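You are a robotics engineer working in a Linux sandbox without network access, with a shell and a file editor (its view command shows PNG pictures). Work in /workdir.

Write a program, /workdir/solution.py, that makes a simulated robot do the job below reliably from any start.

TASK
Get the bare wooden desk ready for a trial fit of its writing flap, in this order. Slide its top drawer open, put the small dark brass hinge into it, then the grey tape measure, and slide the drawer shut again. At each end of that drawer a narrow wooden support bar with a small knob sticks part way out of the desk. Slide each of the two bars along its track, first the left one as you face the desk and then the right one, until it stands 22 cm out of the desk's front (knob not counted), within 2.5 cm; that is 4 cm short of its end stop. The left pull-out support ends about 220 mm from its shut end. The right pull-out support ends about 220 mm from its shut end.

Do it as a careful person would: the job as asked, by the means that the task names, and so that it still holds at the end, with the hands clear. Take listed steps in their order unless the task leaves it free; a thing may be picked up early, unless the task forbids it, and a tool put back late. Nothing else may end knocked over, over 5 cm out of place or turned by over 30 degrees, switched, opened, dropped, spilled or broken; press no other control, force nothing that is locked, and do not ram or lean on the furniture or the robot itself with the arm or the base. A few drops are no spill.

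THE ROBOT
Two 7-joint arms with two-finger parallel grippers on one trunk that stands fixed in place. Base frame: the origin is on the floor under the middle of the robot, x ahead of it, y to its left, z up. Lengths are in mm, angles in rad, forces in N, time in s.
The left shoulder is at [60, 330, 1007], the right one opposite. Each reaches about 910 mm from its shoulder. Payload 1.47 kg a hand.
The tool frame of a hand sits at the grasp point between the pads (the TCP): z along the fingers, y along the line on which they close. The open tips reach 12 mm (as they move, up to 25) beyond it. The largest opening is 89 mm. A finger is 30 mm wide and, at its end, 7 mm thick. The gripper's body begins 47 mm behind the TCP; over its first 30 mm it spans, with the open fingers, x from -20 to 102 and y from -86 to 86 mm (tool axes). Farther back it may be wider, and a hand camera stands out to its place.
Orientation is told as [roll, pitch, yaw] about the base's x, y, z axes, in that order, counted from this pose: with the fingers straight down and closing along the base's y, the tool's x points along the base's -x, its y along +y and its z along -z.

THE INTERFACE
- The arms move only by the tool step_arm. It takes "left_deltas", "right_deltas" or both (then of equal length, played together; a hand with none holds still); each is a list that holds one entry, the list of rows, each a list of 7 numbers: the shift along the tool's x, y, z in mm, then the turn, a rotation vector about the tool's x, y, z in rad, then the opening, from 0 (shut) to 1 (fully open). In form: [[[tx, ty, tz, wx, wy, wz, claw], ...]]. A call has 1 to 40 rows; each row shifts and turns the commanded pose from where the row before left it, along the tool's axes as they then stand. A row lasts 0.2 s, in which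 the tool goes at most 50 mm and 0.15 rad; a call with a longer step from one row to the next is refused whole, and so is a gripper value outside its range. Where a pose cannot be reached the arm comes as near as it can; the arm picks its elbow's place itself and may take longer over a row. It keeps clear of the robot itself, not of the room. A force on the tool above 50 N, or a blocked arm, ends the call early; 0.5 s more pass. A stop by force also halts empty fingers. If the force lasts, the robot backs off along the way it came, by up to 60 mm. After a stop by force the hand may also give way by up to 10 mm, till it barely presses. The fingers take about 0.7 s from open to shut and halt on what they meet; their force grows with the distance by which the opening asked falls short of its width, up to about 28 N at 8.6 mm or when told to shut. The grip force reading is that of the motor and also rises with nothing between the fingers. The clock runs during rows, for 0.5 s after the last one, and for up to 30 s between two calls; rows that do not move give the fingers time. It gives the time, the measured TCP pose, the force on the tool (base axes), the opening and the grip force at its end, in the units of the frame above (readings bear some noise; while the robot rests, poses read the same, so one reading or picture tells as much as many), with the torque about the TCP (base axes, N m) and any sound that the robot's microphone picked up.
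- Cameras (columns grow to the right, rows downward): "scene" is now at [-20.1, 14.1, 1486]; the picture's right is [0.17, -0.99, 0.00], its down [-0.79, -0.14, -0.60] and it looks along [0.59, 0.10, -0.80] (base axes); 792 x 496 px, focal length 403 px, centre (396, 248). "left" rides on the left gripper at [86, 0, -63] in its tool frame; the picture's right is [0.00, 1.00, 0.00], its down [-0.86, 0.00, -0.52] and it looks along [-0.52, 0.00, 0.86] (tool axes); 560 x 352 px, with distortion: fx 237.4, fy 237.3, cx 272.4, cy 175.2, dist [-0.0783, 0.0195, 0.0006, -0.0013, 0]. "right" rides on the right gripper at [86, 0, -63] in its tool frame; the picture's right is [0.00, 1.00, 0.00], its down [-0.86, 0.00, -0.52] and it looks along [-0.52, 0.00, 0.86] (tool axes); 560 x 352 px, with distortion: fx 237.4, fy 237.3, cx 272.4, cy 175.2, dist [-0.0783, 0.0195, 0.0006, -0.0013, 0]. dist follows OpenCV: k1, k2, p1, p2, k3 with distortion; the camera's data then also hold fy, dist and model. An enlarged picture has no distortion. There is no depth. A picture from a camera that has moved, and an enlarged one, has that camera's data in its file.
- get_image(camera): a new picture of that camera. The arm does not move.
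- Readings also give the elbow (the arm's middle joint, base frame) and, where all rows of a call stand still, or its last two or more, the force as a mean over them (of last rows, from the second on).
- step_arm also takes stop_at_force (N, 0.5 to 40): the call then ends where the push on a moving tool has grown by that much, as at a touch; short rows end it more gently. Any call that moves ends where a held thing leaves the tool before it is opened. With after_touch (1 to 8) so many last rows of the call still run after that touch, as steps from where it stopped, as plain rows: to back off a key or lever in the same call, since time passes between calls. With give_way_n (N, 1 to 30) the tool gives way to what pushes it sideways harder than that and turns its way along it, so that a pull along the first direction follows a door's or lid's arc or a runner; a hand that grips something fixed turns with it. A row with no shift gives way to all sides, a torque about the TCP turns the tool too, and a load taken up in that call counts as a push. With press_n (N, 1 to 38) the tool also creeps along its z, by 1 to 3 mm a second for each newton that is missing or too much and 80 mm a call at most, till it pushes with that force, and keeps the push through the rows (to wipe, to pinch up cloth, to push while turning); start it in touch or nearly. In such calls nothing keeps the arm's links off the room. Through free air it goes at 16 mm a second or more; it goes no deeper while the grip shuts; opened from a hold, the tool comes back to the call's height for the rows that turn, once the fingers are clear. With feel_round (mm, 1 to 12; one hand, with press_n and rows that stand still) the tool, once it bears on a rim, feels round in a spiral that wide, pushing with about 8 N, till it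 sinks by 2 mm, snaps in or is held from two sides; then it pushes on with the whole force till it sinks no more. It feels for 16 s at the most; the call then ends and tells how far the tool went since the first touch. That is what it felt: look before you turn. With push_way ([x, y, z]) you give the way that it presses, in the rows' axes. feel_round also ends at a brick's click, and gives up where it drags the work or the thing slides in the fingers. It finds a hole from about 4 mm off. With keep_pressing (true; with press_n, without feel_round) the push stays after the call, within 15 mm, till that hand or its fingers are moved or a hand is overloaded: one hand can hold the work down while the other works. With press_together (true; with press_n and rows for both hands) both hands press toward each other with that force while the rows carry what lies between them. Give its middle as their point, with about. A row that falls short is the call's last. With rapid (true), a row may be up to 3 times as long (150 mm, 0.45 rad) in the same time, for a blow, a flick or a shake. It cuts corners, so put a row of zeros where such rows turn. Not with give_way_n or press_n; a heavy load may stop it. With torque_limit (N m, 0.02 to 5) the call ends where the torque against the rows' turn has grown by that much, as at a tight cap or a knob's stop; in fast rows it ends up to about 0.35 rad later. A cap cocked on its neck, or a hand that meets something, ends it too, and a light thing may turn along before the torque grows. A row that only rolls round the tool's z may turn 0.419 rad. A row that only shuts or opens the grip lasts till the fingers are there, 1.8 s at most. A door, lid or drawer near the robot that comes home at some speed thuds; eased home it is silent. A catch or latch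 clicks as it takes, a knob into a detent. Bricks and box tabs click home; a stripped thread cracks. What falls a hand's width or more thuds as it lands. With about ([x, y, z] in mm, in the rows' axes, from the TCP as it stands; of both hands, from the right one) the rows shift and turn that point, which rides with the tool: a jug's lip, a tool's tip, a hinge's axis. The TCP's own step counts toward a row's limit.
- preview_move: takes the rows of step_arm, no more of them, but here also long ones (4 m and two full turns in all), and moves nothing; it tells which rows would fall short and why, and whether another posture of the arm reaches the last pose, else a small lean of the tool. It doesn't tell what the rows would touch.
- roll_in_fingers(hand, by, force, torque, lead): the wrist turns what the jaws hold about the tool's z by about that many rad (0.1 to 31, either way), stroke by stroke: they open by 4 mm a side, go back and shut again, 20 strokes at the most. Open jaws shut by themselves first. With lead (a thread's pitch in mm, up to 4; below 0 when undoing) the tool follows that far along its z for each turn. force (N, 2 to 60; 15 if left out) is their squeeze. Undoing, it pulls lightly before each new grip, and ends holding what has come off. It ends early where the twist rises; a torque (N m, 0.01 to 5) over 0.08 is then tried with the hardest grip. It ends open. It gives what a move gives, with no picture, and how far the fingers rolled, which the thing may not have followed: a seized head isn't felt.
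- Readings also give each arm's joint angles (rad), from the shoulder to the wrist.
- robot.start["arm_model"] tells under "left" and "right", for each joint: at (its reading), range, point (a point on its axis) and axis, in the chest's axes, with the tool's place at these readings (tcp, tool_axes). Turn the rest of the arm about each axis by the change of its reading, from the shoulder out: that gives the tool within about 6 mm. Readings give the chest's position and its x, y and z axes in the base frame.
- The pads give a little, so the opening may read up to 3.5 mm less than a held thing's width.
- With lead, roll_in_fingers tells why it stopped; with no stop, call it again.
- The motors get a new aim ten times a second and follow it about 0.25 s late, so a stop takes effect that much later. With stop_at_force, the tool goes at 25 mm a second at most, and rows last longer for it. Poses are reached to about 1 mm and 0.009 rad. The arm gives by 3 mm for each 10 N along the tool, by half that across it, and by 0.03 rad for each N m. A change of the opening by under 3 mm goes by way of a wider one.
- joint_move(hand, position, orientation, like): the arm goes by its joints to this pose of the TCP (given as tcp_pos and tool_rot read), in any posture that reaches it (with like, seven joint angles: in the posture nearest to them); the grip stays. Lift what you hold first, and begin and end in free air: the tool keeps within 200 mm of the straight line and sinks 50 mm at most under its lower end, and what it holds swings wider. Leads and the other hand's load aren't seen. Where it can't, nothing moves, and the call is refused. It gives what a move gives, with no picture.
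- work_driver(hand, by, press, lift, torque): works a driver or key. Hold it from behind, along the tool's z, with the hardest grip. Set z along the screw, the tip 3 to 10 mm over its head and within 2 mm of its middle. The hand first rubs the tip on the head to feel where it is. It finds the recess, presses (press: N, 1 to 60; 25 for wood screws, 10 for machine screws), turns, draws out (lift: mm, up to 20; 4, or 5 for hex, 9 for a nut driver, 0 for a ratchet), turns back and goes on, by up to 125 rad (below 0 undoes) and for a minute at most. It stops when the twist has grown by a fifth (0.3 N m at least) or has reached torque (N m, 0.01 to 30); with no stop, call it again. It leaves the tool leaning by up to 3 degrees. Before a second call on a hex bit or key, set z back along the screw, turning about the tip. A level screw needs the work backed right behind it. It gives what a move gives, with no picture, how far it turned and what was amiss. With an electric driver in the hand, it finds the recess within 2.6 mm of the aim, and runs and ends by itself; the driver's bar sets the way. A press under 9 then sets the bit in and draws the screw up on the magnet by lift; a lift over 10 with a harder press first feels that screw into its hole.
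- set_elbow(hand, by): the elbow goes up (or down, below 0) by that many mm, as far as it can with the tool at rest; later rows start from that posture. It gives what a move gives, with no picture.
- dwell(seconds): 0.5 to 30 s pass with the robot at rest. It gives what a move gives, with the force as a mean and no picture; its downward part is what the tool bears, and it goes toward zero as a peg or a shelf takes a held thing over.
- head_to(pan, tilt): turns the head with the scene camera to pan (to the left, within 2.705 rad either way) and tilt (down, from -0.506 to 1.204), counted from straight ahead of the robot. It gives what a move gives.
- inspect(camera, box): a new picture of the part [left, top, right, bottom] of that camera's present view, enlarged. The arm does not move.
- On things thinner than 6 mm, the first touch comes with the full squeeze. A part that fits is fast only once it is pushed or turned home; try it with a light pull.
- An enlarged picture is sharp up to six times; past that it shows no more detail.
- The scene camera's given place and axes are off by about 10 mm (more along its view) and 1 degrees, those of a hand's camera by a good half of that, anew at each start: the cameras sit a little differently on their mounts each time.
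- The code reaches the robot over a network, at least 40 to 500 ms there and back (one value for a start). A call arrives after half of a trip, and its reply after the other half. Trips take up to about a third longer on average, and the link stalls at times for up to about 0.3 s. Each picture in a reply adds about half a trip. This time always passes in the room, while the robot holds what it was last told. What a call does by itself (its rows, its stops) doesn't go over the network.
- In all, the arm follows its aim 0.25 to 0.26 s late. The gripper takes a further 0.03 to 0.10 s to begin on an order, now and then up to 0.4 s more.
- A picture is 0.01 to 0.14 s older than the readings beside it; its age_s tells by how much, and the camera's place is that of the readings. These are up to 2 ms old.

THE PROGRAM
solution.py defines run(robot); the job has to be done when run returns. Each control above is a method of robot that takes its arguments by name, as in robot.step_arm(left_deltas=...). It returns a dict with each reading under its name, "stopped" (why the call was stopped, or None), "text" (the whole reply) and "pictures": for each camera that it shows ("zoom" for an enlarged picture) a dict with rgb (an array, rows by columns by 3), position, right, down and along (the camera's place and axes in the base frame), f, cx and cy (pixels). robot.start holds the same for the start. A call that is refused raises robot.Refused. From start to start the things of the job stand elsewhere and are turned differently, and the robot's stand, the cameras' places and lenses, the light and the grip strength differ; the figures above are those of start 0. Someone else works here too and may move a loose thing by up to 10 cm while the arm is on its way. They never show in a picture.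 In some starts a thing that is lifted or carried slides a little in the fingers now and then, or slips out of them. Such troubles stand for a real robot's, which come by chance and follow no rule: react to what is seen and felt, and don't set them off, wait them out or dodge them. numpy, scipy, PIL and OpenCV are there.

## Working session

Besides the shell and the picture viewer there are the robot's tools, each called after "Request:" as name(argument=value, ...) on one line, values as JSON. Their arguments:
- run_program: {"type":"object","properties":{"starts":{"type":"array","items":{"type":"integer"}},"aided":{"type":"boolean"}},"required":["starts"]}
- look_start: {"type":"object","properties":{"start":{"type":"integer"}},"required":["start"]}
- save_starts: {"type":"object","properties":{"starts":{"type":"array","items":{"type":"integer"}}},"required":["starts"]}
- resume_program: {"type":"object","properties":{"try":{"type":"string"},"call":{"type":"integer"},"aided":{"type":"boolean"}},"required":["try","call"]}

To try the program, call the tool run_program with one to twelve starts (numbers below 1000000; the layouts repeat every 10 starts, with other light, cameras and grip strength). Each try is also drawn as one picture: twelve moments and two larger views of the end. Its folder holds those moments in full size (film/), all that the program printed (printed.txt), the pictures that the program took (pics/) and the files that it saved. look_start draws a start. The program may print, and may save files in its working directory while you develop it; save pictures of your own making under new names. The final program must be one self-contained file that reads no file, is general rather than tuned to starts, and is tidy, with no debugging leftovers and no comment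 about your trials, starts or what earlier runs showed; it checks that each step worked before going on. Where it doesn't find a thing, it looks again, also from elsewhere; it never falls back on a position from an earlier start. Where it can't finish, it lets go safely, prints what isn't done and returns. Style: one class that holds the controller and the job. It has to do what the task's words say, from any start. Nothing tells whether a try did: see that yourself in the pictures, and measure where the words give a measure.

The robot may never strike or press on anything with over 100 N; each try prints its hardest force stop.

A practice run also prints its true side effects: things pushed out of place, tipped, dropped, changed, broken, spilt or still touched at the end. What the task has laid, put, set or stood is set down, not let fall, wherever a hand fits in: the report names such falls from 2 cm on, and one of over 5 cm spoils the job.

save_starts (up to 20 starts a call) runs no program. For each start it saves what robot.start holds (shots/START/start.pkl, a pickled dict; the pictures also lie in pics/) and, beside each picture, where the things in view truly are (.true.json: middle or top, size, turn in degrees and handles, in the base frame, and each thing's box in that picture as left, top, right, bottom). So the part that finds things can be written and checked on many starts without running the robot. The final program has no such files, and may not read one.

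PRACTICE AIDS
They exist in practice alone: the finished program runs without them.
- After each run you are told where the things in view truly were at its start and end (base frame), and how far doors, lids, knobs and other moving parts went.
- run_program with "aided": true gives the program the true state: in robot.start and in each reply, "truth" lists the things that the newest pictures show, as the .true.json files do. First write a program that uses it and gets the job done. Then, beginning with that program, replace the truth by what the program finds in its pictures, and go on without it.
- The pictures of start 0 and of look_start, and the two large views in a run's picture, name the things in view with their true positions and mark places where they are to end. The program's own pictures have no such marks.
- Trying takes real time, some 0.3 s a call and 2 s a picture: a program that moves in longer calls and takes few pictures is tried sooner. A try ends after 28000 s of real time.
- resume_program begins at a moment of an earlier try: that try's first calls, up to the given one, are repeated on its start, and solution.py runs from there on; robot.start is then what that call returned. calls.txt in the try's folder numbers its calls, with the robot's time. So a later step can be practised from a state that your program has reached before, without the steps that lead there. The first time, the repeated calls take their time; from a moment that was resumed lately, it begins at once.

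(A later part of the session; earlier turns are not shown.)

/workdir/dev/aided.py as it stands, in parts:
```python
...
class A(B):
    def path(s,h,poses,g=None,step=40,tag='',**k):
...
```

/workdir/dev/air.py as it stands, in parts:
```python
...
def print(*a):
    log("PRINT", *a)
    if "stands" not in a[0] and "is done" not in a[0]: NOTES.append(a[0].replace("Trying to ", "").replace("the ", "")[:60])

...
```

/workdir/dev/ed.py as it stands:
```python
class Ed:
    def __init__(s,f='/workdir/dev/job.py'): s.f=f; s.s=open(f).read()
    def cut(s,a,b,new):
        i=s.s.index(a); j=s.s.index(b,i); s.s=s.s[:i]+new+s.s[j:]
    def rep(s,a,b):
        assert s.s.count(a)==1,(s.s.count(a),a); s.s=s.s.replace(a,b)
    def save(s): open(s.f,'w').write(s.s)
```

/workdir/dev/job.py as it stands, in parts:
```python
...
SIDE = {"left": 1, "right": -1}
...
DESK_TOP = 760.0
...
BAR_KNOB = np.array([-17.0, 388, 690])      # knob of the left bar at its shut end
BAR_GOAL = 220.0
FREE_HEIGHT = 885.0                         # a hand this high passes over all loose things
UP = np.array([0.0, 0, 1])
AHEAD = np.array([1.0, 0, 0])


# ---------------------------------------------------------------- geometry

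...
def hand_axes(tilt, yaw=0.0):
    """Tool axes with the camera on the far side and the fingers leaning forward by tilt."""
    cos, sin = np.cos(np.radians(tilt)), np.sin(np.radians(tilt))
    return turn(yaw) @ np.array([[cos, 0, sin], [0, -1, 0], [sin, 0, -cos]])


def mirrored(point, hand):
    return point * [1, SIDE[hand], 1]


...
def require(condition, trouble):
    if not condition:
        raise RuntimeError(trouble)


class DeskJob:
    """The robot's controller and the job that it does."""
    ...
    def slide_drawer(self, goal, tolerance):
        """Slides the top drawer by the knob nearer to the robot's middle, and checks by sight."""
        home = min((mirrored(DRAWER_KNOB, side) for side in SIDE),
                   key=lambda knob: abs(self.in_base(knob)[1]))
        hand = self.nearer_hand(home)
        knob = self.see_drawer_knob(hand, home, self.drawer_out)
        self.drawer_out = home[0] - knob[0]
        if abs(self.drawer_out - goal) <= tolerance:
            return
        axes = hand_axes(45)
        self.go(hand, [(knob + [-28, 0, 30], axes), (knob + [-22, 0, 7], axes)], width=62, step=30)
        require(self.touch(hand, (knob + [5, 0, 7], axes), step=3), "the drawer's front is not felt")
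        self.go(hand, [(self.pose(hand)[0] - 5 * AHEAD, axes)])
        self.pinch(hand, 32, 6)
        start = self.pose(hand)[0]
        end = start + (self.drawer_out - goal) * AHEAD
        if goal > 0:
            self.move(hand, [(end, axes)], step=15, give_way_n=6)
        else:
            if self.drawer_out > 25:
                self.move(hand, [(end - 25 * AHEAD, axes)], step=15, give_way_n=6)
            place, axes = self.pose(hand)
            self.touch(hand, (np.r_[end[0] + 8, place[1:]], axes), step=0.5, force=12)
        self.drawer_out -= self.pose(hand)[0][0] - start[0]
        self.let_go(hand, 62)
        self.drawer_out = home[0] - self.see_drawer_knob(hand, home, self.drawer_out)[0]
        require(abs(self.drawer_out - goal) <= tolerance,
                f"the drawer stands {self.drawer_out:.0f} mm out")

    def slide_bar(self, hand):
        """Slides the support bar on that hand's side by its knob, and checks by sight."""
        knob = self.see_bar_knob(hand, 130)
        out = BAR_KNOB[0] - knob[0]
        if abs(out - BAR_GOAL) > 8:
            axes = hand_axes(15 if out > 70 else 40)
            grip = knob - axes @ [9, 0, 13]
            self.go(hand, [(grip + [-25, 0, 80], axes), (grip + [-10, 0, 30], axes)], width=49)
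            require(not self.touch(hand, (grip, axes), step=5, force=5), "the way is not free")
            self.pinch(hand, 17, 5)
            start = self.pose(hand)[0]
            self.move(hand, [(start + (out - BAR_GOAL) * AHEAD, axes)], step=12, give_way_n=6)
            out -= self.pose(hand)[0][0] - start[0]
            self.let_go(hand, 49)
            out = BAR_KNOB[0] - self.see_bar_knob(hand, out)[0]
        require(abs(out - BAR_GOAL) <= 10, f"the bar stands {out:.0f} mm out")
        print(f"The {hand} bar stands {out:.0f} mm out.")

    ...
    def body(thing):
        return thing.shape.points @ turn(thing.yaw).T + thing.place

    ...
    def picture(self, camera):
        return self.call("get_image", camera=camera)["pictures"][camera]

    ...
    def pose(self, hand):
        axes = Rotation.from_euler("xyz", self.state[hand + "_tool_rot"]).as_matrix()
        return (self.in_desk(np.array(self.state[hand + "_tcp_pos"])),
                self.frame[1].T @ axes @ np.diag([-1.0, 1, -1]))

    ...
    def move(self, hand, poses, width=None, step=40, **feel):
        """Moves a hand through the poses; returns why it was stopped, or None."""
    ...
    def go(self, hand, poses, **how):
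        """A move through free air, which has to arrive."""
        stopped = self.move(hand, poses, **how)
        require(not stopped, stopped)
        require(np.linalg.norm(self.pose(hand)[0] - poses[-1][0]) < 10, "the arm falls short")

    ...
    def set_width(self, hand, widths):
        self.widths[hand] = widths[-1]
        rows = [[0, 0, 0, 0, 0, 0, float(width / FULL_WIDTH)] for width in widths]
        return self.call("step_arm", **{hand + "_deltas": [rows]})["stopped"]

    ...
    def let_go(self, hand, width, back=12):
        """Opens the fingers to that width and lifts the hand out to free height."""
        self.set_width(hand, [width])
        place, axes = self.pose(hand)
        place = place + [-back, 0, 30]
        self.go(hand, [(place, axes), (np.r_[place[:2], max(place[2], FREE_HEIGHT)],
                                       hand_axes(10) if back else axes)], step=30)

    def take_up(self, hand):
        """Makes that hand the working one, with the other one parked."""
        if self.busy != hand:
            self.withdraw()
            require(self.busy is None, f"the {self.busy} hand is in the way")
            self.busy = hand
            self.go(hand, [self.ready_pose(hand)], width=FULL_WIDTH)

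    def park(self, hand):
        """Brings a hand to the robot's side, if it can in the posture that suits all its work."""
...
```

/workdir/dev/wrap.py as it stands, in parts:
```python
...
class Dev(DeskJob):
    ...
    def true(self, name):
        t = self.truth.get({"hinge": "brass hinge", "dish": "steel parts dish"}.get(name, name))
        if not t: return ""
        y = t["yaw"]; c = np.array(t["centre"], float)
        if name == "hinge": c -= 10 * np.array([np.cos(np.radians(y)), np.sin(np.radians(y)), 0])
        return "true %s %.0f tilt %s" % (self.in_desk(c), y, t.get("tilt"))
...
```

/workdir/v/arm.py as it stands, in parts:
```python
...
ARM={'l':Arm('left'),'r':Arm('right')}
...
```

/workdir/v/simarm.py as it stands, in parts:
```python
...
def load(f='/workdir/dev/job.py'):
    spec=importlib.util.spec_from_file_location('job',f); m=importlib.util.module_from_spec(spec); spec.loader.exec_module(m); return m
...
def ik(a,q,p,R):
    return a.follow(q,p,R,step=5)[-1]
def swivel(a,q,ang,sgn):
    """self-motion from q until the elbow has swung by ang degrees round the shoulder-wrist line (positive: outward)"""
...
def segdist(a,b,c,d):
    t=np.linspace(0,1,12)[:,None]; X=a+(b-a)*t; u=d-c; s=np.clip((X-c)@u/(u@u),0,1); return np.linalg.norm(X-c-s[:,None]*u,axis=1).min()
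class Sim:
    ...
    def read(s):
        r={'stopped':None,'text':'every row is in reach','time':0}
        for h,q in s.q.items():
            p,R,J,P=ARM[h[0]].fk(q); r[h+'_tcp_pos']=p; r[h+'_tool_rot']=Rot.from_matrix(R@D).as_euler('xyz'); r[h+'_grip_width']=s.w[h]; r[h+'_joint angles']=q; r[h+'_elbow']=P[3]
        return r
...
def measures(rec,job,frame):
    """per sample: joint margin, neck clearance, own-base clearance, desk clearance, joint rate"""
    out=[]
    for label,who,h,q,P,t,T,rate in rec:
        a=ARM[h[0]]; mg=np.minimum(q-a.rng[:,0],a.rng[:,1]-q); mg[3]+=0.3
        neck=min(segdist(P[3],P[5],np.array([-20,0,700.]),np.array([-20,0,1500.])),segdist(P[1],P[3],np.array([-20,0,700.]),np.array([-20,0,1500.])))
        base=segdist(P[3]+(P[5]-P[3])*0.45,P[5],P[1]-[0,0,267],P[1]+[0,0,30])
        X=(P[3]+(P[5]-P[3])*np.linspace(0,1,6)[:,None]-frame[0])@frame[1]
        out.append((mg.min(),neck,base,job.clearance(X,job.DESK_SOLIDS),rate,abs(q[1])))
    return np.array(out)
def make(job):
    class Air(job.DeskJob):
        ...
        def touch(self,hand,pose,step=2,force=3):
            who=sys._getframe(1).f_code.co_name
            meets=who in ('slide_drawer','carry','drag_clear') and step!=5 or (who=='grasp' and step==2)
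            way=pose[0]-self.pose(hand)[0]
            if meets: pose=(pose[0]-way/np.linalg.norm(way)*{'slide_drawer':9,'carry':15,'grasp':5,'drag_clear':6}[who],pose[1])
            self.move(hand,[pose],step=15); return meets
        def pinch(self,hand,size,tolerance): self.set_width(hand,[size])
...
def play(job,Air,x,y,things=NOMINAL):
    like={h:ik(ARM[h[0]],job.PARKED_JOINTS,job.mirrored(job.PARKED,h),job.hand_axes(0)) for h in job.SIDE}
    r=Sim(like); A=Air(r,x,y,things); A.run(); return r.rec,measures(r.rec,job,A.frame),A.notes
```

```bash
cd /workdir && cat > v/sw2.py <<'E'
import sys,time,pickle; sys.path.insert(0,'/workdir/v')
from simarm import *
from multiprocessing import Pool
job=load(); Air=make(job); base=list(job.PARKED_JOINTS)
a=ARM['l']; q0=ik(a,base,job.PARKED,job.hand_axes(0))
LAY=[(x,y) for x in (565,590,640,690,740) for y in (-83,-8,67,142,217,298)]
def one(ang):
    job.PARKED_JOINTS=swivel(a,q0,ang,1); rows=[]
    for x,y in LAY:
        rec,m,notes=play(job,Air,x,y)
        for r,mm in zip(rec,m): rows.append((x,y,r[0],r[1],r[2],mm,r[3],r[4]))
    return ang,rows
if __name__=='__main__':
  with Pool(2) as p:
    for ang,rows in p.map(one,[int(x) for x in sys.argv[1:]]):
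        m=np.array([r[5] for r in rows]); print('swivel',ang,'max elbow y',max(abs(r[7][3][1]) for r in rows).round(0))
        for k,name,bad in ((0,'margin',lambda v:v<0.1),(1,'neck',lambda v:v<170),(3,'desk',lambda v:v<110),(4,'rate',lambda v:v>1.0),(5,'|q2|',lambda v:v<0.15)):
            i=m[:,k].argmax() if k==4 else m[:,k].argmin()
            S=sorted({(r[0],r[1],r[2]) for r in rows if bad(r[5][k])})
            print('  ',name,m[i,k].round(2),rows[i][:5],rows[i][6],'| n bad',len(S),{l:sum(s[2]==l for s in S) for l in {s[2] for s in S}})
E
export OMP_NUM_THREADS=1 OPENBLAS_NUM_THREADS=1; time python3 v/sw2.py 24 35 45 55 65 80
```

```text
swivel 24 max elbow y 600.0
   margin -4.64 (590, -8, 'right', 'slide_bar/let_go', 'right') [ 4.08 -1.91 -4.76  2.78  5.03  4.33  7.69] | n bad 30 {'hinge': 2, 'right': 4, 'left ': 6, 'open ': 2, 'shut ': 16}
   neck 56.03 (565, -8, 'shut ', 'attempt/slide_drawer', 'left') [-1.28 -1.12  2.63  3.02  0.41 -0.95  1.37] | n bad 38 {'hinge': 1, 'right': 2, 'left ': 3, 'shut ': 29, 'open ': 3}
   desk 204.12 (565, -8, 'open ', 'open_drawer/slide_drawer', 'left') [-0.39  0.69  0.63  2.34 -2.58  0.71  2.5 ] | n bad 0 {}
   rate 15.5 (590, -8, 'right', 'slide_bar/let_go', 'right') [ 4.08 -1.91 -4.76  2.78  5.03  4.33  7.69] | n bad 67 {'tape ': 4, 'find ': 1, 'hinge': 15, 'right': 16, 'left ': 8, 'shut ': 4, 'open ': 19}
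   |q2| 0.0 (740, -8, 'hinge', 'search/look_down', 'right') [-0.38 -0.    0.74  2.18 -0.22  0.62  0.52] | n bad 204 {'tape ': 30, 'find ': 30, 'hinge': 30, 'right': 27, 'left ': 30, 'shut ': 29, 'open ': 28}
swivel 35 max elbow y 620.0
   margin -32.68 (590, -83, 'left ', 'withdraw/leave', 'left') [-21.74  -7.86   3.15  36.13 -13.53   3.13  11.85] | n bad 30 {'hinge': 4, 'right': 2, 'left ': 3, 'open ': 5, 'shut ': 16}
   neck 49.44 (690, 142, 'shut ', 'attempt/slide_drawer', 'right') [-1.18 -1.26  2.06  2.55 -0.44 -0.52  1.89] | n bad 29 {'open ': 2, 'hinge': 1, 'shut ': 24, 'left ': 2}
   desk 203.1 (590, -8, 'open ', 'open_drawer/slide_drawer', 'left') [-0.09  0.64  0.35  2.22 -2.6   0.57  2.66] | n bad 0 {}
   rate 63.76 (590, -83, 'left ', 'slide_bar/let_go', 'left') [-22.39  -9.05   3.48  35.87 -12.72   0.14  10.28] | n bad 59 {'tape ': 1, 'hinge': 10, 'right': 14, 'left ': 9, 'open ': 18, 'shut ': 7}
   |q2| 0.0 (740, -8, 'hinge', 'search/look_down', 'right') [-0.09 -0.    0.45  2.18 -0.22  0.62  0.52] | n bad 210 {'tape ': 30, 'find ': 30, 'hinge': 30, 'right': 30, 'left ': 30, 'shut ': 30, 'open ': 30}
swivel 45 max elbow y 548.0
   margin -16.44 (565, -83, 'left ', 'withdraw/leave', 'left') [ 3.47 -8.23 -6.17  2.09 19.5   2.96 -2.21] | n bad 35 {'hinge': 3, 'right': 2, 'left ': 3, 'open ': 11, 'shut ': 16}
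   neck 43.1 (690, 67, 'shut ', 'attempt/slide_drawer', 'right') [-1.19 -1.4   2.08  2.73 -0.36 -0.79  1.88] | n bad 28 {'left ': 4, 'right': 1, 'open ': 5, 'shut ': 18}
   desk 202.47 (590, -8, 'open ', 'open_drawer/slide_drawer', 'left') [ 0.1   0.62  0.18  2.21 -2.64  0.52  2.79] | n bad 0 {}
   rate 28.06 (565, -83, 'left ', 'slide_bar/let_go', 'left') [ 2.46 -4.53 -9.43  4.53 15.75  2.72 -2.65] | n bad 55 {'hinge': 9, 'right': 11, 'left ': 13, 'open ': 13, 'shut ': 9}
   |q2| 0.0 (740, -8, 'hinge', 'search/look_down', 'right') [ 0.14 -0.    0.22  2.18 -0.22  0.62  0.52] | n bad 208 {'tape ': 30, 'find ': 30, 'hinge': 30, 'right': 30, 'left ': 29, 'shut ': 29, 'open ': 30}
swivel 55 max elbow y 573.0
   margin -0.8 (640, -83, 'left ', 'slide_bar/let_go', 'left') [ 3.34  0.27 -3.73  2.28 -3.86  0.04  3.48] | n bad 33 {'hinge': 3, 'right': 3, 'left ': 1, 'open ': 13, 'shut ': 13}
   neck 43.65 (590, 298, 'shut ', 'attempt/slide_drawer', 'left') [-1.15 -1.41  1.98  2.56 -0.6  -0.64  2.1 ] | n bad 30 {'left ': 7, 'open ': 10, 'shut ': 13}
   desk 202.1 (590, -8, 'open ', 'open_drawer/slide_drawer', 'left') [ 0.24  0.61  0.04  2.2  -2.67  0.48  2.9 ] | n bad 0 {}
   rate 7.9 (640, -83, 'left ', 'slide_bar/let_go', 'left') [ 3.34  0.27 -3.73  2.28 -3.86  0.04  3.48] | n bad 53 {'hinge': 9, 'right': 10, 'left ': 11, 'open ': 7, 'shut ': 16}
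   |q2| 0.0 (740, -8, 'hinge', 'search/look_down', 'right') [ 0.34 -0.    0.02  2.18 -0.22  0.62  0.52] | n bad 201 {'tape ': 30, 'find ': 30, 'hinge': 30, 'right': 30, 'left ': 23, 'shut ': 28, 'open ': 30}
swivel 65 max elbow y 580.0
   margin -46.95 (565, 67, 'left ', 'withdraw/leave', 'left') [ 38.3  -11.03 -50.     4.75 -32.96  15.44   5.35] | n bad 33 {'hinge': 4, 'right': 6, 'left ': 5, 'open ': 17, 'shut ': 1}
   neck 41.95 (590, -83, 'shut ', 'attempt/slide_drawer', 'left') [-1.17 -1.5   1.99  2.64 -0.54 -0.79  2.08] | n bad 24 {'hinge': 1, 'right': 1, 'left ': 3, 'shut ': 7, 'open ': 12}
   desk 201.79 (590, -8, 'open ', 'open_drawer/slide_drawer', 'left') [ 0.44  0.62 -0.14  2.18 -2.73  0.43  3.05] | n bad 0 {}
   rate 90.15 (565, 67, 'left ', 'slide_bar/let_go', 'left') [ 34.67 -10.08 -49.38   4.48 -35.57  12.56   4.  ] | n bad 63 {'find ': 1, 'hinge': 9, 'right': 17, 'left ': 13, 'shut ': 18, 'open ': 5}
   |q2| 0.0 (740, -8, 'hinge', 'search/look_down', 'right') [ 0.54 -0.   -0.18  2.18 -0.22  0.62  0.52] | n bad 190 {'tape ': 30, 'find ': 30, 'hinge': 30, 'right': 29, 'left ': 18, 'shut ': 23, 'open ': 30}
swivel 80 max elbow y 610.0
   margin -17.96 (640, 67, 'right', 'see_bar_knob/look_down', 'right') [-19.82  -6.7  -18.09  21.42  16.19   5.52   2.58] | n bad 57 {'hinge': 4, 'right': 13, 'left ': 8, 'open ': 19, 'shut ': 13}
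   neck 42.06 (590, -8, 'shut ', 'attempt/slide_drawer', 'left') [-1.18 -1.46  2.22  2.91 -0.17 -0.99  1.82] | n bad 26 {'tape ': 1, 'hinge': 5, 'right': 1, 'shut ': 3, 'open ': 16}
   desk 54.66 (640, 67, 'right', 'slide_bar/let_go', 'right') [-19.45  -4.24 -17.17  20.15  15.58   4.89   2.3 ] | n bad 1 {'right': 1}
   rate 39.0 (640, 67, 'right', 'slide_bar/let_go', 'right') [-19.45  -4.24 -17.17  20.15  15.58   4.89   2.3 ] | n bad 74 {'tape ': 4, 'find ': 5, 'hinge': 8, 'right': 19, 'left ': 12, 'open ': 9, 'shut ': 17}
   |q2| 0.0 (740, -8, 'hinge', 'search/look_down', 'right') [ 0.86 -0.   -0.5   2.18 -0.22  0.62  0.52] | n bad 189 {'tape ': 30, 'find ': 30, 'hinge': 30, 'right': 28, 'left ': 13, 'shut ': 28, 'open ': 30}
real	1m33.421s
user	3m2.461s
sys	0m0.392s
```

```bash
cd /workdir && cat > dev/exp2.py <<'E'

def run(robot):
    import pickle
    J = DeskJob(robot)
    for hand in SIDE:
        place, axes = J.pose(hand); J.go(hand, [(mirrored(np.array([340, max(SIDE[hand] * place[1], 200), 1050]), hand), axes)]); J.park(hand)
    J.take_up("right")
    for n, (p, t, y) in enumerate((([480, -200, 1120], -55, -20), ([450, 50, 1120], -55, 10), ([480, -200, 1200], -85, -20))):
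        print(J.move("right", [(np.array(p, float), hand_axes(t, y))]), J.pose("right")[0])
        pic = J.picture("right"); pickle.dump(dict(pic), open(f"b{n}.pkl", "wb"))
        cv2.imwrite(f"b{n}.png", cv2.resize(np.asarray(pic["rgb"])[..., ::-1], None, fx=1.5, fy=1.5))
E
cat dev/job.py dev/exp2.py > solution.py
```

```text
(no output)
```

Request:
run_program(starts=[9])

```text
start 9: the program ran to its end; ended at 22 s after 11 calls; force stops 0; side effects: none; picture: runs/031_start9/film.png
truly, at the start (base frame, mm): top desk drawer middle [911.0, 298.0, 670.0], slid to 0.0 (shut 0.0, open 300.0); brass hinge middle [821.0, 388.0, 762.0], turned 180.0 degrees; tape measure middle [830.0, 298.0, 793.0], turned 180.0 degrees; left pull-out support middle [849.0, 686.0, 686.0], slid to 100.0 (shut 0.0, open 260.0); right pull-out support middle [849.0, -90.0, 686.0], slid to 100.0 (shut 0.0, open 260.0)
truly, at the end (base frame, mm): top desk drawer middle [911.0, 298.0, 670.0], slid to 0.0 (shut 0.0, open 300.0); brass hinge middle [821.0, 388.0, 762.0], turned 180.0 degrees; tape measure middle [830.0, 298.0, 793.0], turned 180.0 degrees; left pull-out support middle [849.0, 686.0, 686.0], slid to 100.0 (shut 0.0, open 260.0); right pull-out support middle [849.0, -90.0, 686.0], slid to 100.0 (shut 0.0, open 260.0)
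truly, parts that move: top desk drawer slides from 0 (shut) to 300 (open) mm: 0 at the start, 0 to 0 on the way, 0 at the end; left pull-out support slides from 0 (shut) to 260 (open) mm: 100 at the start, 100 to 100 on the way, 100 at the end; right pull-out support slides from 0 (shut) to 260 (open) mm: 100 at the start, 100 to 100 on the way, 100 at the end
None [ 480.9 -200.5 1119.4]
None [ 470.4 -129.2 1120.9]
None [ 469.4 -131.3 1122.4]
```

```bash
cd /workdir && python3 -c "
import cv2,numpy as np
cv2.imwrite('v/body.png',np.vstack([cv2.imread('runs/031_start9/b%d.png'%n) for n in (0,1)]))"
```

```text
(no output)
```

View /workdir/v/body.png

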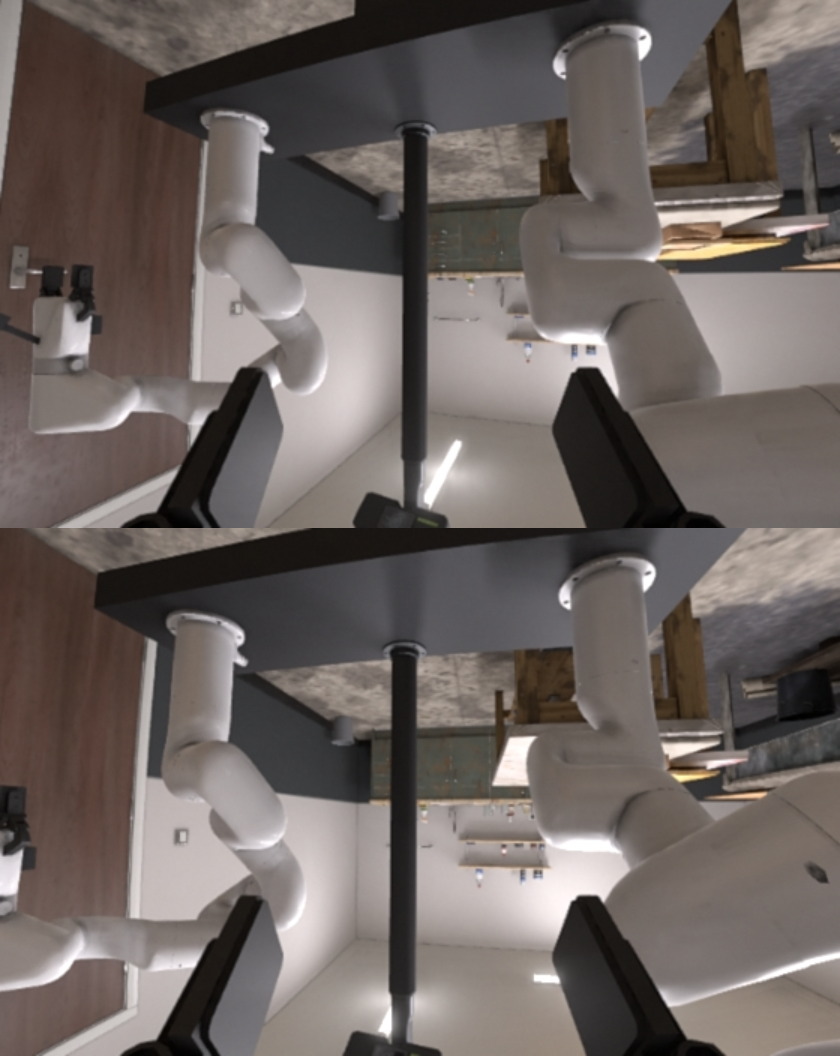

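```bash
cd /workdir && python3 - <<'E'
import pickle,numpy as np,cv2
for n,pts in ((0,{'mast':(415,130),'mastL':(404,140),'mastR':(427,140),'Lbase':(235,121),'Rbase':(602,45),'corner':(145,110)}),(1,{'mast':(404,122),'Lbase':(206,100),'Rbase':(607,55),'corner':(96,78)})):
    p=pickle.load(open(f'runs/031_start9/b{n}.pkl','rb'))
    K=np.array([[p['f'],0,p['cx']],[0,p['fy'],p['cy']],[0,0,1]])
    for k,uv in pts.items():
        x,y=cv2.undistortPoints(np.array([[uv]],float)/1.5,K,np.array(p['dist'],float))[0,0]
        r=x*np.array(p['right'])+y*np.array(p['down'])+np.array(p['along']); e=np.array(p['position'])
        print(n,k,(e+r*(745-e[2])/r[2]).round(0))
E
```

```text
0 mast [-125.    7.  745.]
0 mastL [-166.   48.  745.]
0 mastR [-184.   -2.  745.]
0 Lbase [ 52. 336. 745.]
0 Rbase [  55. -334.  745.]
0 corner [157. 459. 745.]
1 mast [-124.    3.  745.]
1 Lbase [ 49. 337. 745.]
1 Rbase [  39. -341.  745.]
1 corner [157. 459. 745.]
```

```bash
cd /workdir && python3 - <<'E'
s=open('v/simarm.py').read()
s=s.replace("np.array([-20,0,700.]),np.array([-20,0,1500.])","np.array([-130,0,700.]),np.array([-130,0,1500.])")
s=s.replace("base=segdist(P[3]+(P[5]-P[3])*0.45,P[5],P[1]-[0,0,267],P[1]+[0,0,30])",
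 "base=min(segdist(P[5],P[5]+(P[5]-P[3])*0.05,P[1]-[0,0,267],P[1]),segdist(P[6],t,P[1]-[0,0,267],P[1]))+2*max(0,P[5][2]-1040)")
open('v/simarm.py','w').write(s)
s=open('v/arm.py').read()
s=s.replace("q=q+dq\n","q=q+dq*min(1,0.3/max(np.abs(dq).max(),1e-9))\n")
open('v/arm.py','w').write(s)
E
cat > v/sw3.py <<'E'
import sys,time,pickle; sys.path.insert(0,'/workdir/v')
from simarm import *
from multiprocessing import Pool
NOM=[(642,214),(712,151),(690,62),(590,-8),(690,-83),(689,298),(741,222),(690,-69),(656,99),(741,298)]
GRID=[(x,y) for x in (565,590,615,640,690,740) for y in (-83,-8,30,67,142,217,298)]
TESTS=((0,'margin',lambda v:v<0.1),(1,'mast',lambda v:v<150),(2,'base',lambda v:v<165),(3,'desk',lambda v:v<110),(4,'rate',lambda v:v>1.5))
def one(arg):
    f,x,y=arg
    job=load(f); Air=make(job); rec,m,notes=play(job,Air,x,y)
    return [(x,y,r[0],r[1],r[2],mm,r[3],r[4]) for r,mm in zip(rec,m)],notes
def report(f,LAY,detail=False):
    with Pool(2) as p: res=p.map(one,[(f,x,y) for x,y in LAY])
    rows=sum((r[0] for r in res),[]); m=np.array([r[5] for r in rows])
    for (x,y),r in zip(LAY,res):
        if r[1]: print('  notes',x,y,r[1])
    for k,name,bad in TESTS:
        worst={}
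        for r in rows:
            if bad(r[5][k]):
                key=(r[2],r[0],r[1]); v=r[5][k]*(-1 if k==4 else 1)
                if key not in worst or v<worst[key][0]: worst[key]=(v,r)
        print('  ',name,'worst %.2f'%(m[:,k].max() if k==4 else m[:,k].min()),'n',len(worst))
        for l in sorted({w[0] for w in worst}):
            print('      ',l,' '.join('%d,%d:%s'%(w[1],w[2],('%.1f' if k in(0,4) else '%.0f')%abs(v[0])+(':'+v[1][3].split('/')[1] if detail else '')) for w,v in worst.items() if w[0]==l))
if __name__=='__main__':
    report(sys.argv[1],{'n':NOM,'g':GRID}[sys.argv[2]],len(sys.argv)>3)
E
export OMP_NUM_THREADS=1 OPENBLAS_NUM_THREADS=1; time python3 v/sw3.py dev/job.py n d;  python3 v/sw3.py dev/job.py g
```

```text
   margin worst -0.25 n 9
       shut  712,151:0.0:let_go 690,62:0.2:let_go 590,-8:0.1:let_go 690,-83:0.2:let_go 689,298:0.1:let_go 741,222:0.0:let_go 690,-69:0.2:let_go 656,99:0.0:let_go 741,298:0.2:let_go
   mast worst 108.68 n 2
       shut  642,214:109:slide_drawer 656,99:146:slide_drawer
   base worst 94.35 n 3
       left  590,-8:138:let_go
       right 590,-8:142:let_go
       shut  590,-8:94:slide_drawer
   desk worst 204.14 n 0
   rate worst 3.00 n 3
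       left  590,-8:2.6:let_go
       right 590,-8:3.0:let_go
       shut  590,-8:1.5:slide_drawer
   margin worst -0.76 n 36
       hinge 565,298:0.0 590,298:0.1
       left  565,-8:0.7 590,-83:0.6 590,30:0.5 590,67:0.7 615,-83:0.5 615,67:0.4
       open  565,-8:0.1
       right 565,-8:0.8 590,-83:0.6 615,-83:0.4
       shut  565,-8:0.1 590,-8:0.1 590,30:0.0 615,-83:0.1 615,-8:0.3 615,30:0.2 615,67:0.0 640,-83:0.0 640,-8:0.4 640,30:0.3 640,67:0.1 690,-83:0.2 690,-8:0.4 690,30:0.3 690,67:0.2 690,142:0.0 690,298:0.1 740,-83:0.3 740,-8:0.5 740,30:0.4 740,67:0.4 740,142:0.1 740,217:0.1 740,298:0.2
   mast worst 105.12 n 26
       left  565,30:149
       open  565,217:106 590,217:106
       shut  565,-83:120 565,-8:140 565,30:130 565,67:122 565,142:114 565,217:105 565,298:116 590,-83:131 590,67:136 590,142:116 590,217:105 590,298:121 615,-83:131 615,67:136 615,142:116 615,217:105 615,298:121 640,-83:143 640,142:124 640,217:109 640,298:130 690,142:149 690,217:131
   base worst 81.64 n 35
       left  565,-8:118 565,30:143 565,67:162 590,-83:150 590,-8:138 590,30:153 615,-8:163
       right 565,-8:136 565,30:109 565,67:123 565,142:140 590,-8:142 590,30:134 590,67:138 590,142:160 615,30:160 615,67:162
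       shut  565,-83:143 565,-8:82 565,30:97 565,67:128 590,-83:152 590,-8:94 590,30:109 590,67:138 615,-83:152 615,-8:94 615,30:109 615,67:138 640,-83:163 640,-8:109 640,30:123 640,67:150 690,-8:151 690,30:163
   desk worst 204.12 n 0
   rate worst 3.25 n 40
       hinge 565,217:2.2 565,298:2.0 590,217:2.0 590,298:2.0 615,217:1.8 615,298:1.7 640,217:1.5
       left  565,-83:2.0 565,-8:2.9 565,30:1.7 590,-83:2.4 590,-8:2.6 590,30:2.6 590,67:2.1 615,-83:2.6 615,-8:2.2 615,30:2.1 615,67:1.9 640,-8:2.1 640,30:1.6
       open  690,-8:1.8 690,30:1.6 740,-8:1.6
       right 565,-8:2.6 565,30:2.0 565,67:2.0 565,142:2.0 565,217:2.0 590,-83:2.0 590,-8:3.0 590,67:3.3 590,142:1.7 615,-83:2.3 615,-8:2.3 615,67:2.4 615,217:1.7 640,-8:2.0
       shut  590,-8:1.5 615,-8:1.5 640,-8:1.5
real	0m6.527s
user	0m10.731s
sys	0m0.119s
```

```bash
cd /workdir && cp dev/job.py dev/job_v18.py && python3 - <<'E'
import sys; sys.path.insert(0,'dev')
from ed import Ed
e=Ed()
e.cut("        axes = hand_axes(45)\n        self.go(hand, [(knob + [-28","        self.let_go(hand, 62)\n",
'''        if min(self.drawer_out, goal) < REGRIP - 20 and max(self.drawer_out, goal) > REGRIP + 20:
            knob = self.slide_knob(hand, knob, REGRIP)
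        self.slide_knob(hand, knob, goal)
''')
e.rep('''    def slide_bar(self, hand):''','''    def slide_knob(self, hand, knob, goal):
        """Grips the drawer's knob, slides it and releases it; returns where it is then.

        The hand leans to clear the desk while the drawer is nearly shut, and else stays upright,
        which leaves the arm more room beside the robot's body."""
        axes = hand_axes(45 if min(self.drawer_out, goal) < REGRIP - 20 else LOW)
        above = [(knob + [-28, 0, 30], axes)] if self.pose(hand)[0][2] > DESK_TOP else []
        self.go(hand, above + [(knob + [-22, 0, 7], axes)], width=62, step=30)
        require(self.touch(hand, (knob + [10, 0, 7], axes), step=3), "the drawer's front is not felt")
        self.go(hand, [(self.pose(hand)[0] - 5 * AHEAD, axes)])
        self.pinch(hand, 32, 6)
        start = self.pose(hand)[0]
        end = start + (self.drawer_out - goal) * AHEAD
        if goal > 0:
            self.move(hand, [(end, axes)], step=15, give_way_n=6)
        else:
            if self.drawer_out > 25:
                self.move(hand, [(end - 25 * AHEAD, axes)], step=15, give_way_n=6)
            place, axes = self.pose(hand)
            self.touch(hand, (np.r_[end[0] + 8, place[1:]], axes), step=0.5, force=12)
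        way = self.pose(hand)[0][0] - start[0]
        self.drawer_out -= way
        self.set_width(hand, [62])
        return knob + way * AHEAD

    def slide_bar(self, hand):''')
e.rep("BAR_GOAL = 220.0\n","BAR_GOAL = 220.0\nREGRIP = 100.0\nLOW = 15\nBARTILT = 15\nBACK = 12\nEND = 10\n")
e.rep("hand_axes(15 if out > 70 else 40)","hand_axes(BARTILT if out > 70 else 40)")
e.rep("place = place + [-back, 0, 30]","place = place + [-back * BACK / 12, 0, 30]")
e.rep("hand_axes(10) if back else axes","hand_axes(END) if back else axes")
e.save()
s=open('v/simarm.py').read()
s=s.replace("who in ('slide_drawer','carry','drag_clear')","who in ('slide_drawer','slide_knob','carry','drag_clear')").replace("{'slide_drawer':9,","{'slide_drawer':9,'slide_knob':8 if step<1 else 12,")
open('v/simarm.py','w').write(s)
E
export OMP_NUM_THREADS=1 OPENBLAS_NUM_THREADS=1; python3 v/sw3.py dev/job.py g d
```

```text
   margin worst -0.76 n 17
       hinge 565,298:0.0:leave 590,298:0.1:leave
       left  565,-8:0.7:leave 590,-83:0.6:leave 590,30:0.5:look_down 590,67:0.7:look_down 615,-83:0.5:leave 615,67:0.4:look_down
       right 565,-8:0.8:leave 590,-83:0.6:look_down 615,-83:0.4:look_down
       shut  590,-8:0.1:let_go 615,-8:0.1:let_go 615,30:0.0:let_go 640,-8:0.1:let_go 640,30:0.0:let_go 690,30:0.1:slide_knob
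   mast worst 149.21 n 1
       left  565,30:149:look_down
   base worst 108.98 n 18
       left  565,-8:118:let_go 565,30:143:let_go 565,67:162:let_go 590,-83:150:let_go 590,-8:138:let_go 590,30:153:let_go 615,-8:163:let_go
       right 565,-8:136:let_go 565,30:109:let_go 565,67:123:let_go 565,142:140:let_go 590,-8:142:let_go 590,30:134:let_go 590,67:138:let_go 590,142:160:let_go 615,30:160:let_go 615,67:162:let_go
       shut  565,-8:153:slide_knob
   desk worst 198.69 n 0
   rate worst 3.25 n 51
       hinge 565,217:2.2:let_go 565,298:2.0:let_go 590,217:2.0:let_go 590,298:2.0:let_go 615,217:1.8:let_go 615,298:1.7:let_go 640,217:1.5:grasp
       left  565,-83:2.0:slide_bar 565,-8:2.9:let_go 565,30:1.7:let_go 590,-83:2.4:let_go 590,-8:2.6:let_go 590,30:2.6:let_go 590,67:2.1:let_go 615,-83:2.6:let_go 615,-8:2.2:let_go 615,30:2.1:let_go 615,67:1.9:let_go 640,-8:2.1:let_go 640,30:1.6:let_go
       open  565,-83:1.8:let_go 565,-8:1.6:let_go 565,30:1.6:let_go 565,67:1.8:let_go 590,-83:1.7:let_go 590,-8:1.7:let_go 590,30:1.7:let_go 590,67:1.7:let_go 615,-83:1.5:let_go 615,-8:1.6:let_go 615,30:1.6:let_go 615,67:1.6:let_go
       right 565,-8:2.6:let_go 565,30:2.0:let_go 565,67:2.0:let_go 565,142:2.0:slide_bar 565,217:2.0:let_go 590,-83:2.0:let_go 590,-8:3.0:let_go 590,67:3.3:let_go 590,142:1.7:let_go 615,-83:2.3:let_go 615,-8:2.3:let_go 615,67:2.4:let_go 615,217:1.7:let_go 640,-8:2.0:let_go
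       shut  565,-8:1.7:slide_knob 640,-8:1.8:slide_knob 640,30:1.6:slide_knob 690,-8:2.0:slide_knob 690,30:1.7:slide_knob
```

```bash
cd /workdir && cat > v/sw4.py <<'E'
import sys,itertools; sys.path.insert(0,'/workdir/v')
from sw3 import *
def one2(arg):
    par,x,y=arg
    job=load('dev/job.py')
    for k,v in par.items():
        if k=='SW': job.PARKED_JOINTS=swivel(ARM['l'],ik(ARM['l'],job.PARKED_JOINTS,job.PARKED,job.hand_axes(0)),v,1)
        else: setattr(job,k,v)
    Air=make(job); rec,m,notes=play(job,Air,x,y); lab=np.array([r[0] for r in rec])
    return {(name,l):bool(bad(m[lab==l,k]).any()) for k,name,bad in TESTS for l in set(lab)},m.min(0),m.max(0)
def scan(pars,LAY=GRID):
  with Pool(2) as p:
    for par in pars:
        res=p.map(one2,[(par,x,y) for x,y in LAY]); c={}
        for r in res:
            for k,v in r[0].items():
                if v: c[k]=c.get(k,0)+1
        print(par,np.min([r[1] for r in res],0)[:4],np.max([r[2] for r in res],0)[4].round(1),' '.join('%s/%s:%d'%(*k,v) for k,v in sorted(c.items())),flush=True)
if __name__=='__main__':
    scan(eval(sys.argv[1]))
E
export OMP_NUM_THREADS=1 OPENBLAS_NUM_THREADS=1; time python3 v/sw4.py "[dict(BARTILT=b,BACK=k,END=e,LOW=l) for b,k,e,l in ((15,0,10,15),(5,12,10,5),(5,5,10,10),(5,5,5,20),(0,5,10,25),(0,0,0,0),(-5,5,10,30),(-10,5,0,15))]"
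```

```text
{'BARTILT': 15, 'BACK': 0, 'END': 10, 'LOW': 15} [ -0.71 153.9  120.76 198.69] 3.1 base/left :5 base/right:7 base/shut :1 margin/hinge:2 margin/left :6 margin/right:1 margin/shut :6 rate/hinge:7 rate/left :12 rate/open :9 rate/right:15 rate/shut :5
{'BARTILT': 5, 'BACK': 12, 'END': 10, 'LOW': 5} [ -0.18 104.5  142.62 166.51] 5.3 base/left :2 base/right:4 margin/hinge:2 margin/open :2 margin/right:1 margin/shut :16 mast/left :2 rate/hinge:7 rate/left :5 rate/open :5 rate/right:7 rate/shut :10
{'BARTILT': 5, 'BACK': 5, 'END': 10, 'LOW': 10} [ -0.15  98.84 150.95 177.51] 3.9 base/left :1 base/right:2 margin/hinge:2 margin/open :1 margin/shut :8 mast/left :3 mast/right:2 rate/hinge:7 rate/left :3 rate/open :7 rate/right:6 rate/shut :9
{'BARTILT': 5, 'BACK': 5, 'END': 5, 'LOW': 20} [ -0.31  98.84 137.49 202.52] 3.9 base/left :1 base/right:2 base/shut :4 margin/hinge:2 margin/shut :15 mast/left :3 mast/right:2 rate/hinge:7 rate/left :3 rate/open :14 rate/right:6 rate/shut :5
{'BARTILT': 0, 'BACK': 5, 'END': 10, 'LOW': 25} [ -0.34 154.34 123.62 202.52] 2.2 base/shut :8 margin/hinge:2 margin/shut :18 rate/hinge:7 rate/open :4 rate/right:2 rate/shut :5
{'BARTILT': 0, 'BACK': 0, 'END': 0, 'LOW': 0} [ -0.35 154.34 183.64 166.57] 2.2 margin/hinge:2 margin/open :3 margin/shut :10 rate/hinge:7 rate/shut :2
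{'BARTILT': -5, 'BACK': 5, 'END': 10, 'LOW': 30} [ -0.46 154.34 110.56 202.52] 2.2 base/shut :9 margin/hinge:2 margin/shut :21 rate/hinge:7 rate/open :13 rate/shut :3
{'BARTILT': -10, 'BACK': 5, 'END': 0, 'LOW': 15} [ -1.26 154.34 152.93 198.69] 2.2 base/shut :1 margin/hinge:2 margin/shut :10 rate/hinge:7 rate/open :14 rate/shut :5
real	3m24.113s
user	5m57.617s
sys	0m0.464s
```

```bash
cd /workdir && export OMP_NUM_THREADS=1 OPENBLAS_NUM_THREADS=1; time python3 v/sw4.py "[dict(BARTILT=0,BACK=k,END=e,LOW=l,SW=s) for k,e,l,s in ((5,10,15,0),(5,10,15,12),(5,10,15,35),(5,10,15,50),(5,10,15,65),(5,10,10,35),(5,10,10,50),(12,10,15,24),(12,10,12,35))]"; python3 - <<'E'
import json,glob
for t in json.load(open(glob.glob('/workdir/shots/0/**/*scene*.true.json',recursive=True)[0])) if glob.glob('/workdir/shots/0/**/*scene*.true.json',recursive=True) else []:
    print(t)
E
```

```text
{'BARTILT': 0, 'BACK': 5, 'END': 10, 'LOW': 15, 'SW': 0} [ -2.33  83.19 180.56 224.48] 3.2 margin/hinge:33 margin/left :1 margin/open :36 margin/tape :10 mast/left :7 mast/open :7 mast/right:9 mast/shut :31 rate/hinge:10 rate/left :7 rate/open :9 rate/right:9 rate/tape :1
{'BARTILT': 0, 'BACK': 5, 'END': 10, 'LOW': 15, 'SW': 12} [ -0.88  87.72 151.69 204.44] 2.9 base/shut :1 margin/hinge:6 margin/open :1 margin/shut :18 mast/left :1 mast/right:1 mast/shut :14 rate/hinge:7 rate/left :2 rate/open :5 rate/right:4 rate/shut :4 rate/tape :1
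{'BARTILT': 0, 'BACK': 5, 'END': 10, 'LOW': 15, 'SW': 35} [ -0.42 151.31 153.83 194.48] 2.5 base/shut :1 margin/hinge:4 margin/shut :8 rate/hinge:6 rate/shut :12
{'BARTILT': 0, 'BACK': 5, 'END': 10, 'LOW': 15, 'SW': 50} [ -0.54 161.53 155.8  196.38] 2.5 base/shut :1 margin/hinge:2 margin/open :1 margin/shut :5 rate/hinge:5 rate/open :1 rate/shut :11
{'BARTILT': 0, 'BACK': 5, 'END': 10, 'LOW': 15, 'SW': 65} [ -0.48 139.74 161.8  197.57] 3.2 base/shut :1 margin/hinge:4 margin/open :11 margin/shut :1 mast/right:1 rate/hinge:6 rate/left :4 rate/right:5 rate/shut :5
{'BARTILT': 0, 'BACK': 5, 'END': 10, 'LOW': 10, 'SW': 35} [ -0.42 158.49 165.77 174.85] 2.5 margin/hinge:4 margin/open :1 margin/shut :6 rate/hinge:6 rate/shut :15
{'BARTILT': 0, 'BACK': 5, 'END': 10, 'LOW': 10, 'SW': 50} [ -0.54 161.53 166.33 175.99] 2.6 margin/hinge:2 margin/open :4 margin/shut :1 rate/hinge:5 rate/shut :2
{'BARTILT': 0, 'BACK': 12, 'END': 10, 'LOW': 15, 'SW': 24} [ -0.15 154.34 152.93 198.69] 2.2 base/right:2 base/shut :1 margin/hinge:2 margin/shut :6 rate/hinge:7 rate/left :1 rate/open :12 rate/right:2 rate/shut :5
{'BARTILT': 0, 'BACK': 12, 'END': 10, 'LOW': 12, 'SW': 35} [ -0.42 155.3  158.89 182.46] 2.5 base/left :2 base/right:2 base/shut :1 margin/hinge:4 margin/open :1 margin/shut :6 rate/hinge:6 rate/shut :15
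time_s
things
real	3m49.662s
user	6m42.235s
sys	0m0.488s
```

```bash
cd /workdir && cat > v/sw5.py <<'E'
import sys,itertools; sys.path.insert(0,'/workdir/v')
from sw3 import *
def one2(arg):
    par,seed=arg; rng=np.random.default_rng(seed)
    job=load('dev/job.py')
    for k,v in par.items():
        if k=='SW': job.PARKED_JOINTS=swivel(ARM['l'],ik(ARM['l'],job.PARKED_JOINTS,job.PARKED,job.hand_axes(0)),v,1)
        else: setattr(job,k,v)
    Air=make(job); x=rng.choice([590,615,640,690,740]); y=rng.uniform(-90,300)
    while True:
        T={n:(np.clip(a+rng.uniform(-70,70),40,200),b+rng.uniform(-70,70),rng.uniform(-40,40)) for n,(a,b,_) in NOMINAL.items() if n!='dish'}; T['dish']=NOMINAL['dish']
        d=lambda a,b:np.hypot(T[a][0]-T[b][0],T[a][1]-T[b][1])
        if d('hinge','tape measure')>75 and d('hinge','dish')>110: break
    rec,m,notes=play(job,Air,x,y,T); lab=np.array([r[0] for r in rec])
    bad=[(name,round(float(m[:,k].min()),2),int(x),int(y),rec[m[:,k].argmin()][:4]) for k,name,b in TESTS[:4] if b(m[:,k]+(0.2,10,15,0)[k]).any()]
    return {(name,l):bool(bad(m[lab==l,k]).any()) for k,name,bad in TESTS for l in set(lab)},m.min(0),m.max(0),bad
if __name__=='__main__':
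  with Pool(2) as p:
    for par in eval(sys.argv[1]):
        res=p.map(one2,[(par,s) for s in range(int(sys.argv[2]))]); c={}
        for r in res:
            for k,v in r[0].items():
                if v: c[k]=c.get(k,0)+1
        print(par,np.min([r[1] for r in res],0)[:4],np.max([r[2] for r in res],0)[4].round(1),' '.join('%s/%s:%d'%(*k,v) for k,v in sorted(c.items())),flush=True)
        if len(sys.argv)>3:
            for r in res:
                for b in r[3]: print('    ',b)
E
export OMP_NUM_THREADS=1 OPENBLAS_NUM_THREADS=1; time python3 v/sw5.py "[dict(BARTILT=0,BACK=5,END=10,LOW=l,SW=s) for l,s in ((15,24),(10,42),(10,50),(10,57))]" 150 d | cut -c1-220; python3 - <<'E'
import json,glob
for t in json.load(open(glob.glob('/workdir/shots/0/**/*scene*.true.json',recursive=True)[0]))['things']:
    if 'support' in t['name'] or 'drawer' in t['name']: print(t)
E
```

```text
{'BARTILT': 0, 'BACK': 5, 'END': 10, 'LOW': 15, 'SW': 24} [ -0.46 169.24 169.72 115.89] 2.0 margin/hinge:4 margin/shut :17 rate/hinge:1 rate/open :23 rate/shut :14
     ('margin', -0.43, 690, 279, ('hinge', 'withdraw/leave', 'left', array([ 1.08, -0.33, -0.83,  2.02, -3.39, -1.36,  3.48])))
     ('margin', -0.38, 615, 146, ('hinge', 'carry/carry', 'left', array([-3.12, -0.67,  3.44,  2.39,  0.83, -0.36, -0.61])))
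     ('margin', -0.11, 615, 7, ('shut ', 'slide_drawer/let_go', 'right', array([-2.91, -0.21,  3.16,  2.08, -0.08,  0.68,  0.31])))
     ('margin', -0.46, 690, 266, ('hinge', 'withdraw/leave', 'left', array([ 1.14, -0.36, -0.86,  2.02, -3.42, -1.37,  3.52])))
     ('margin', -0.19, 640, -2, ('shut ', 'slide_drawer/let_go', 'left', array([-3.  , -0.28,  3.24,  1.99, -0.1 ,  0.71,  0.3 ])))
     ('margin', -0.16, 640, -8, ('shut ', 'slide_drawer/let_go', 'left', array([-2.97, -0.28,  3.21,  1.98, -0.09,  0.71,  0.31])))
     ('margin', -0.19, 640, 1, ('shut ', 'slide_drawer/let_go', 'right', array([-3.01, -0.28,  3.25,  1.99, -0.1 ,  0.71,  0.3 ])))
     ('margin', -0.1, 640, 19, ('shut ', 'slide_drawer/let_go', 'right', array([-2.89, -0.29,  3.15,  1.97, -0.07,  0.72,  0.31])))
     ('margin', -0.11, 640, 17, ('shut ', 'slide_drawer/let_go', 'right', array([-2.91, -0.29,  3.17,  1.97, -0.08,  0.71,  0.31])))
     ('margin', -0.13, 640, 14, ('shut ', 'slide_drawer/let_go', 'right', array([-2.92, -0.28,  3.18,  1.98, -0.08,  0.71,  0.31])))
{'BARTILT': 0, 'BACK': 5, 'END': 10, 'LOW': 10, 'SW': 42} [ -0.25 173.41 185.72 119.53] 1.7 margin/open :14 rate/hinge:1 rate/shut :15
     ('margin', -0.21, 740, 259, ('open ', 'slide_drawer/slide_knob', 'left', array([ 0.8 ,  1.52, -1.17,  0.74, -1.93, -1.17,  3.26])))
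     ('margin', -0.25, 740, 133, ('open ', 'slide_drawer/slide_knob', 'right', array([ 0.66,  1.55, -1.12,  0.56, -2.  , -1.19,  3.3 ])))
     ('margin', -0.2, 740, 131, ('open ', 'slide_drawer/slide_knob', 'right', array([ 0.69,  1.56, -1.23,  0.61, -1.87, -1.21,  3.26])))
     ('margin', -0.12, 740, 120, ('open ', 'slide_drawer/slide_knob', 'right', array([ 0.73,  1.51, -1.14,  0.75, -1.94, -1.16,  3.18])))
     ('margin', -0.25, 740, 133, ('open ', 'slide_drawer/slide_knob', 'right', array([ 0.66,  1.55, -1.14,  0.54, -1.98, -1.2 ,  3.31])))
     ('margin', -0.13, 740, 121, ('open ', 'slide_drawer/slide_knob', 'right', array([ 0.72,  1.51, -1.15,  0.74, -1.94, -1.16,  3.18])))
     ('margin', -0.2, 740, 130, ('open ', 'slide_drawer/slide_knob', 'right', array([ 0.69,  1.55, -1.18,  0.63, -1.93, -1.19,  3.25])))
     ('margin', -0.18, 740, 290, ('open ', 'slide_drawer/slide_knob', 'left', array([ 0.7 ,  1.55, -1.21,  0.65, -1.89, -1.2 ,  3.23])))
{'BARTILT': 0, 'BACK': 5, 'END': 10, 'LOW': 10, 'SW': 50} [ -0.05 159.9  186.07 121.05] 1.5 margin/open :13 rate/shut :2
{'BARTILT': 0, 'BACK': 5, 'END': 10, 'LOW': 10, 'SW': 57} [ -0.23 157.85 187.09 122.46] 1.5 margin/open :37 rate/open :1 rate/shut :4
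     ('margin', -0.23, 690, 225, ('open ', 'slide_drawer/slide_knob', 'left', array([ 0.94,  1.48, -1.15,  0.87, -1.95, -1.14,  3.28])))
     ('margin', -0.11, 640, 43, ('open ', 'see_drawer_knob/look_down', 'right', array([ 1.99,  0.41, -1.67,  2.27, -2.65, -0.8 ,  3.16])))
     ('margin', -0.19, 690, 235, ('open ', 'slide_drawer/slide_knob', 'left', array([ 0.94,  1.43, -1.08,  0.95, -2.  , -1.09,  3.24])))
     ('margin', -0.1, 615, 29, ('open ', 'see_drawer_knob/look_down', 'right', array([ 2.18,  0.4 , -1.85,  2.36, -2.67, -0.78,  3.16])))
     ('margin', -0.21, 690, 190, ('open ', 'slide_drawer/slide_knob', 'right', array([ 0.94,  1.46, -1.11,  0.91, -1.98, -1.11,  3.26])))
     ('margin', -0.2, 690, 232, ('open ', 'slide_drawer/slide_knob', 'left', array([ 0.94,  1.45, -1.1 ,  0.93, -1.99, -1.1 ,  3.25])))
     ('margin', -0.22, 690, 192, ('open ', 'slide_drawer/slide_knob', 'right', array([ 0.94,  1.47, -1.12,  0.9 , -1.97, -1.12,  3.27])))
     ('margin', -0.1, 590, -7, ('open ', 'slide_drawer/let_go', 'left', array([ 2.12,  0.32, -1.85,  2.34, -2.75, -0.75,  3.16])))
     ('margin', -0.14, 690, 243, ('open ', 'slide_drawer/slide_knob', 'left', array([ 0.96,  1.42, -1.09,  1.01, -1.98, -1.08,  3.19])))
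     ('margin', -0.14, 690, 175, ('open ', 'slide_drawer/slide_knob', 'right', array([ 0.96,  1.42, -1.09,  1.02, -1.98, -1.08,  3.19])))
     ('margin', -0.17, 690, 179, ('open ', 'slide_drawer/slide_knob', 'right', array([ 0.95,  1.41, -1.06,  0.99, -2.02, -1.07,  3.22])))
     ('margin', -0.11, 615, 26, ('open ', 'see_drawer_knob/look_down', 'right', array([ 2.19,  0.39, -1.87,  2.36, -2.69, -0.77,  3.17])))
{'name': 'top desk drawer', 'centre': [811.0, 212.0, 670.0], 'handles': [[618.0, 2.0, 686.0], [618.0, 422.0, 686.0]], 'moves': 'slides', 'axis': [-1.0, 0.0, 0.0], 'now': 0.0, 'shut_open': [0.0, 300.0], 'box': [228, 188, 507, 256]}
{'name': 'left pull-out support', 'centre': [749.0, 600.0, 686.0], 'handles': [[522.0, 600.0, 690.0]], 'moves': 'slides', 'axis': [-1.0, 0.0, 0.0], 'now': 100.0, 'shut_open': [0.0, 260.0], 'box': [194, 186, 232, 242]}
{'name': 'right pull-out support', 'centre': [749.0, -176.0, 686.0], 'handles': [[522.0, -176.0, 690.0]], 'moves': 'slides', 'axis': [-1.0, 0.0, 0.0], 'now': 100.0, 'shut_open': [0.0, 260.0], 'box': [505, 231, 525, 291]}
real	5m53.884s
user	11m33.383s
sys	0m0.288s
```

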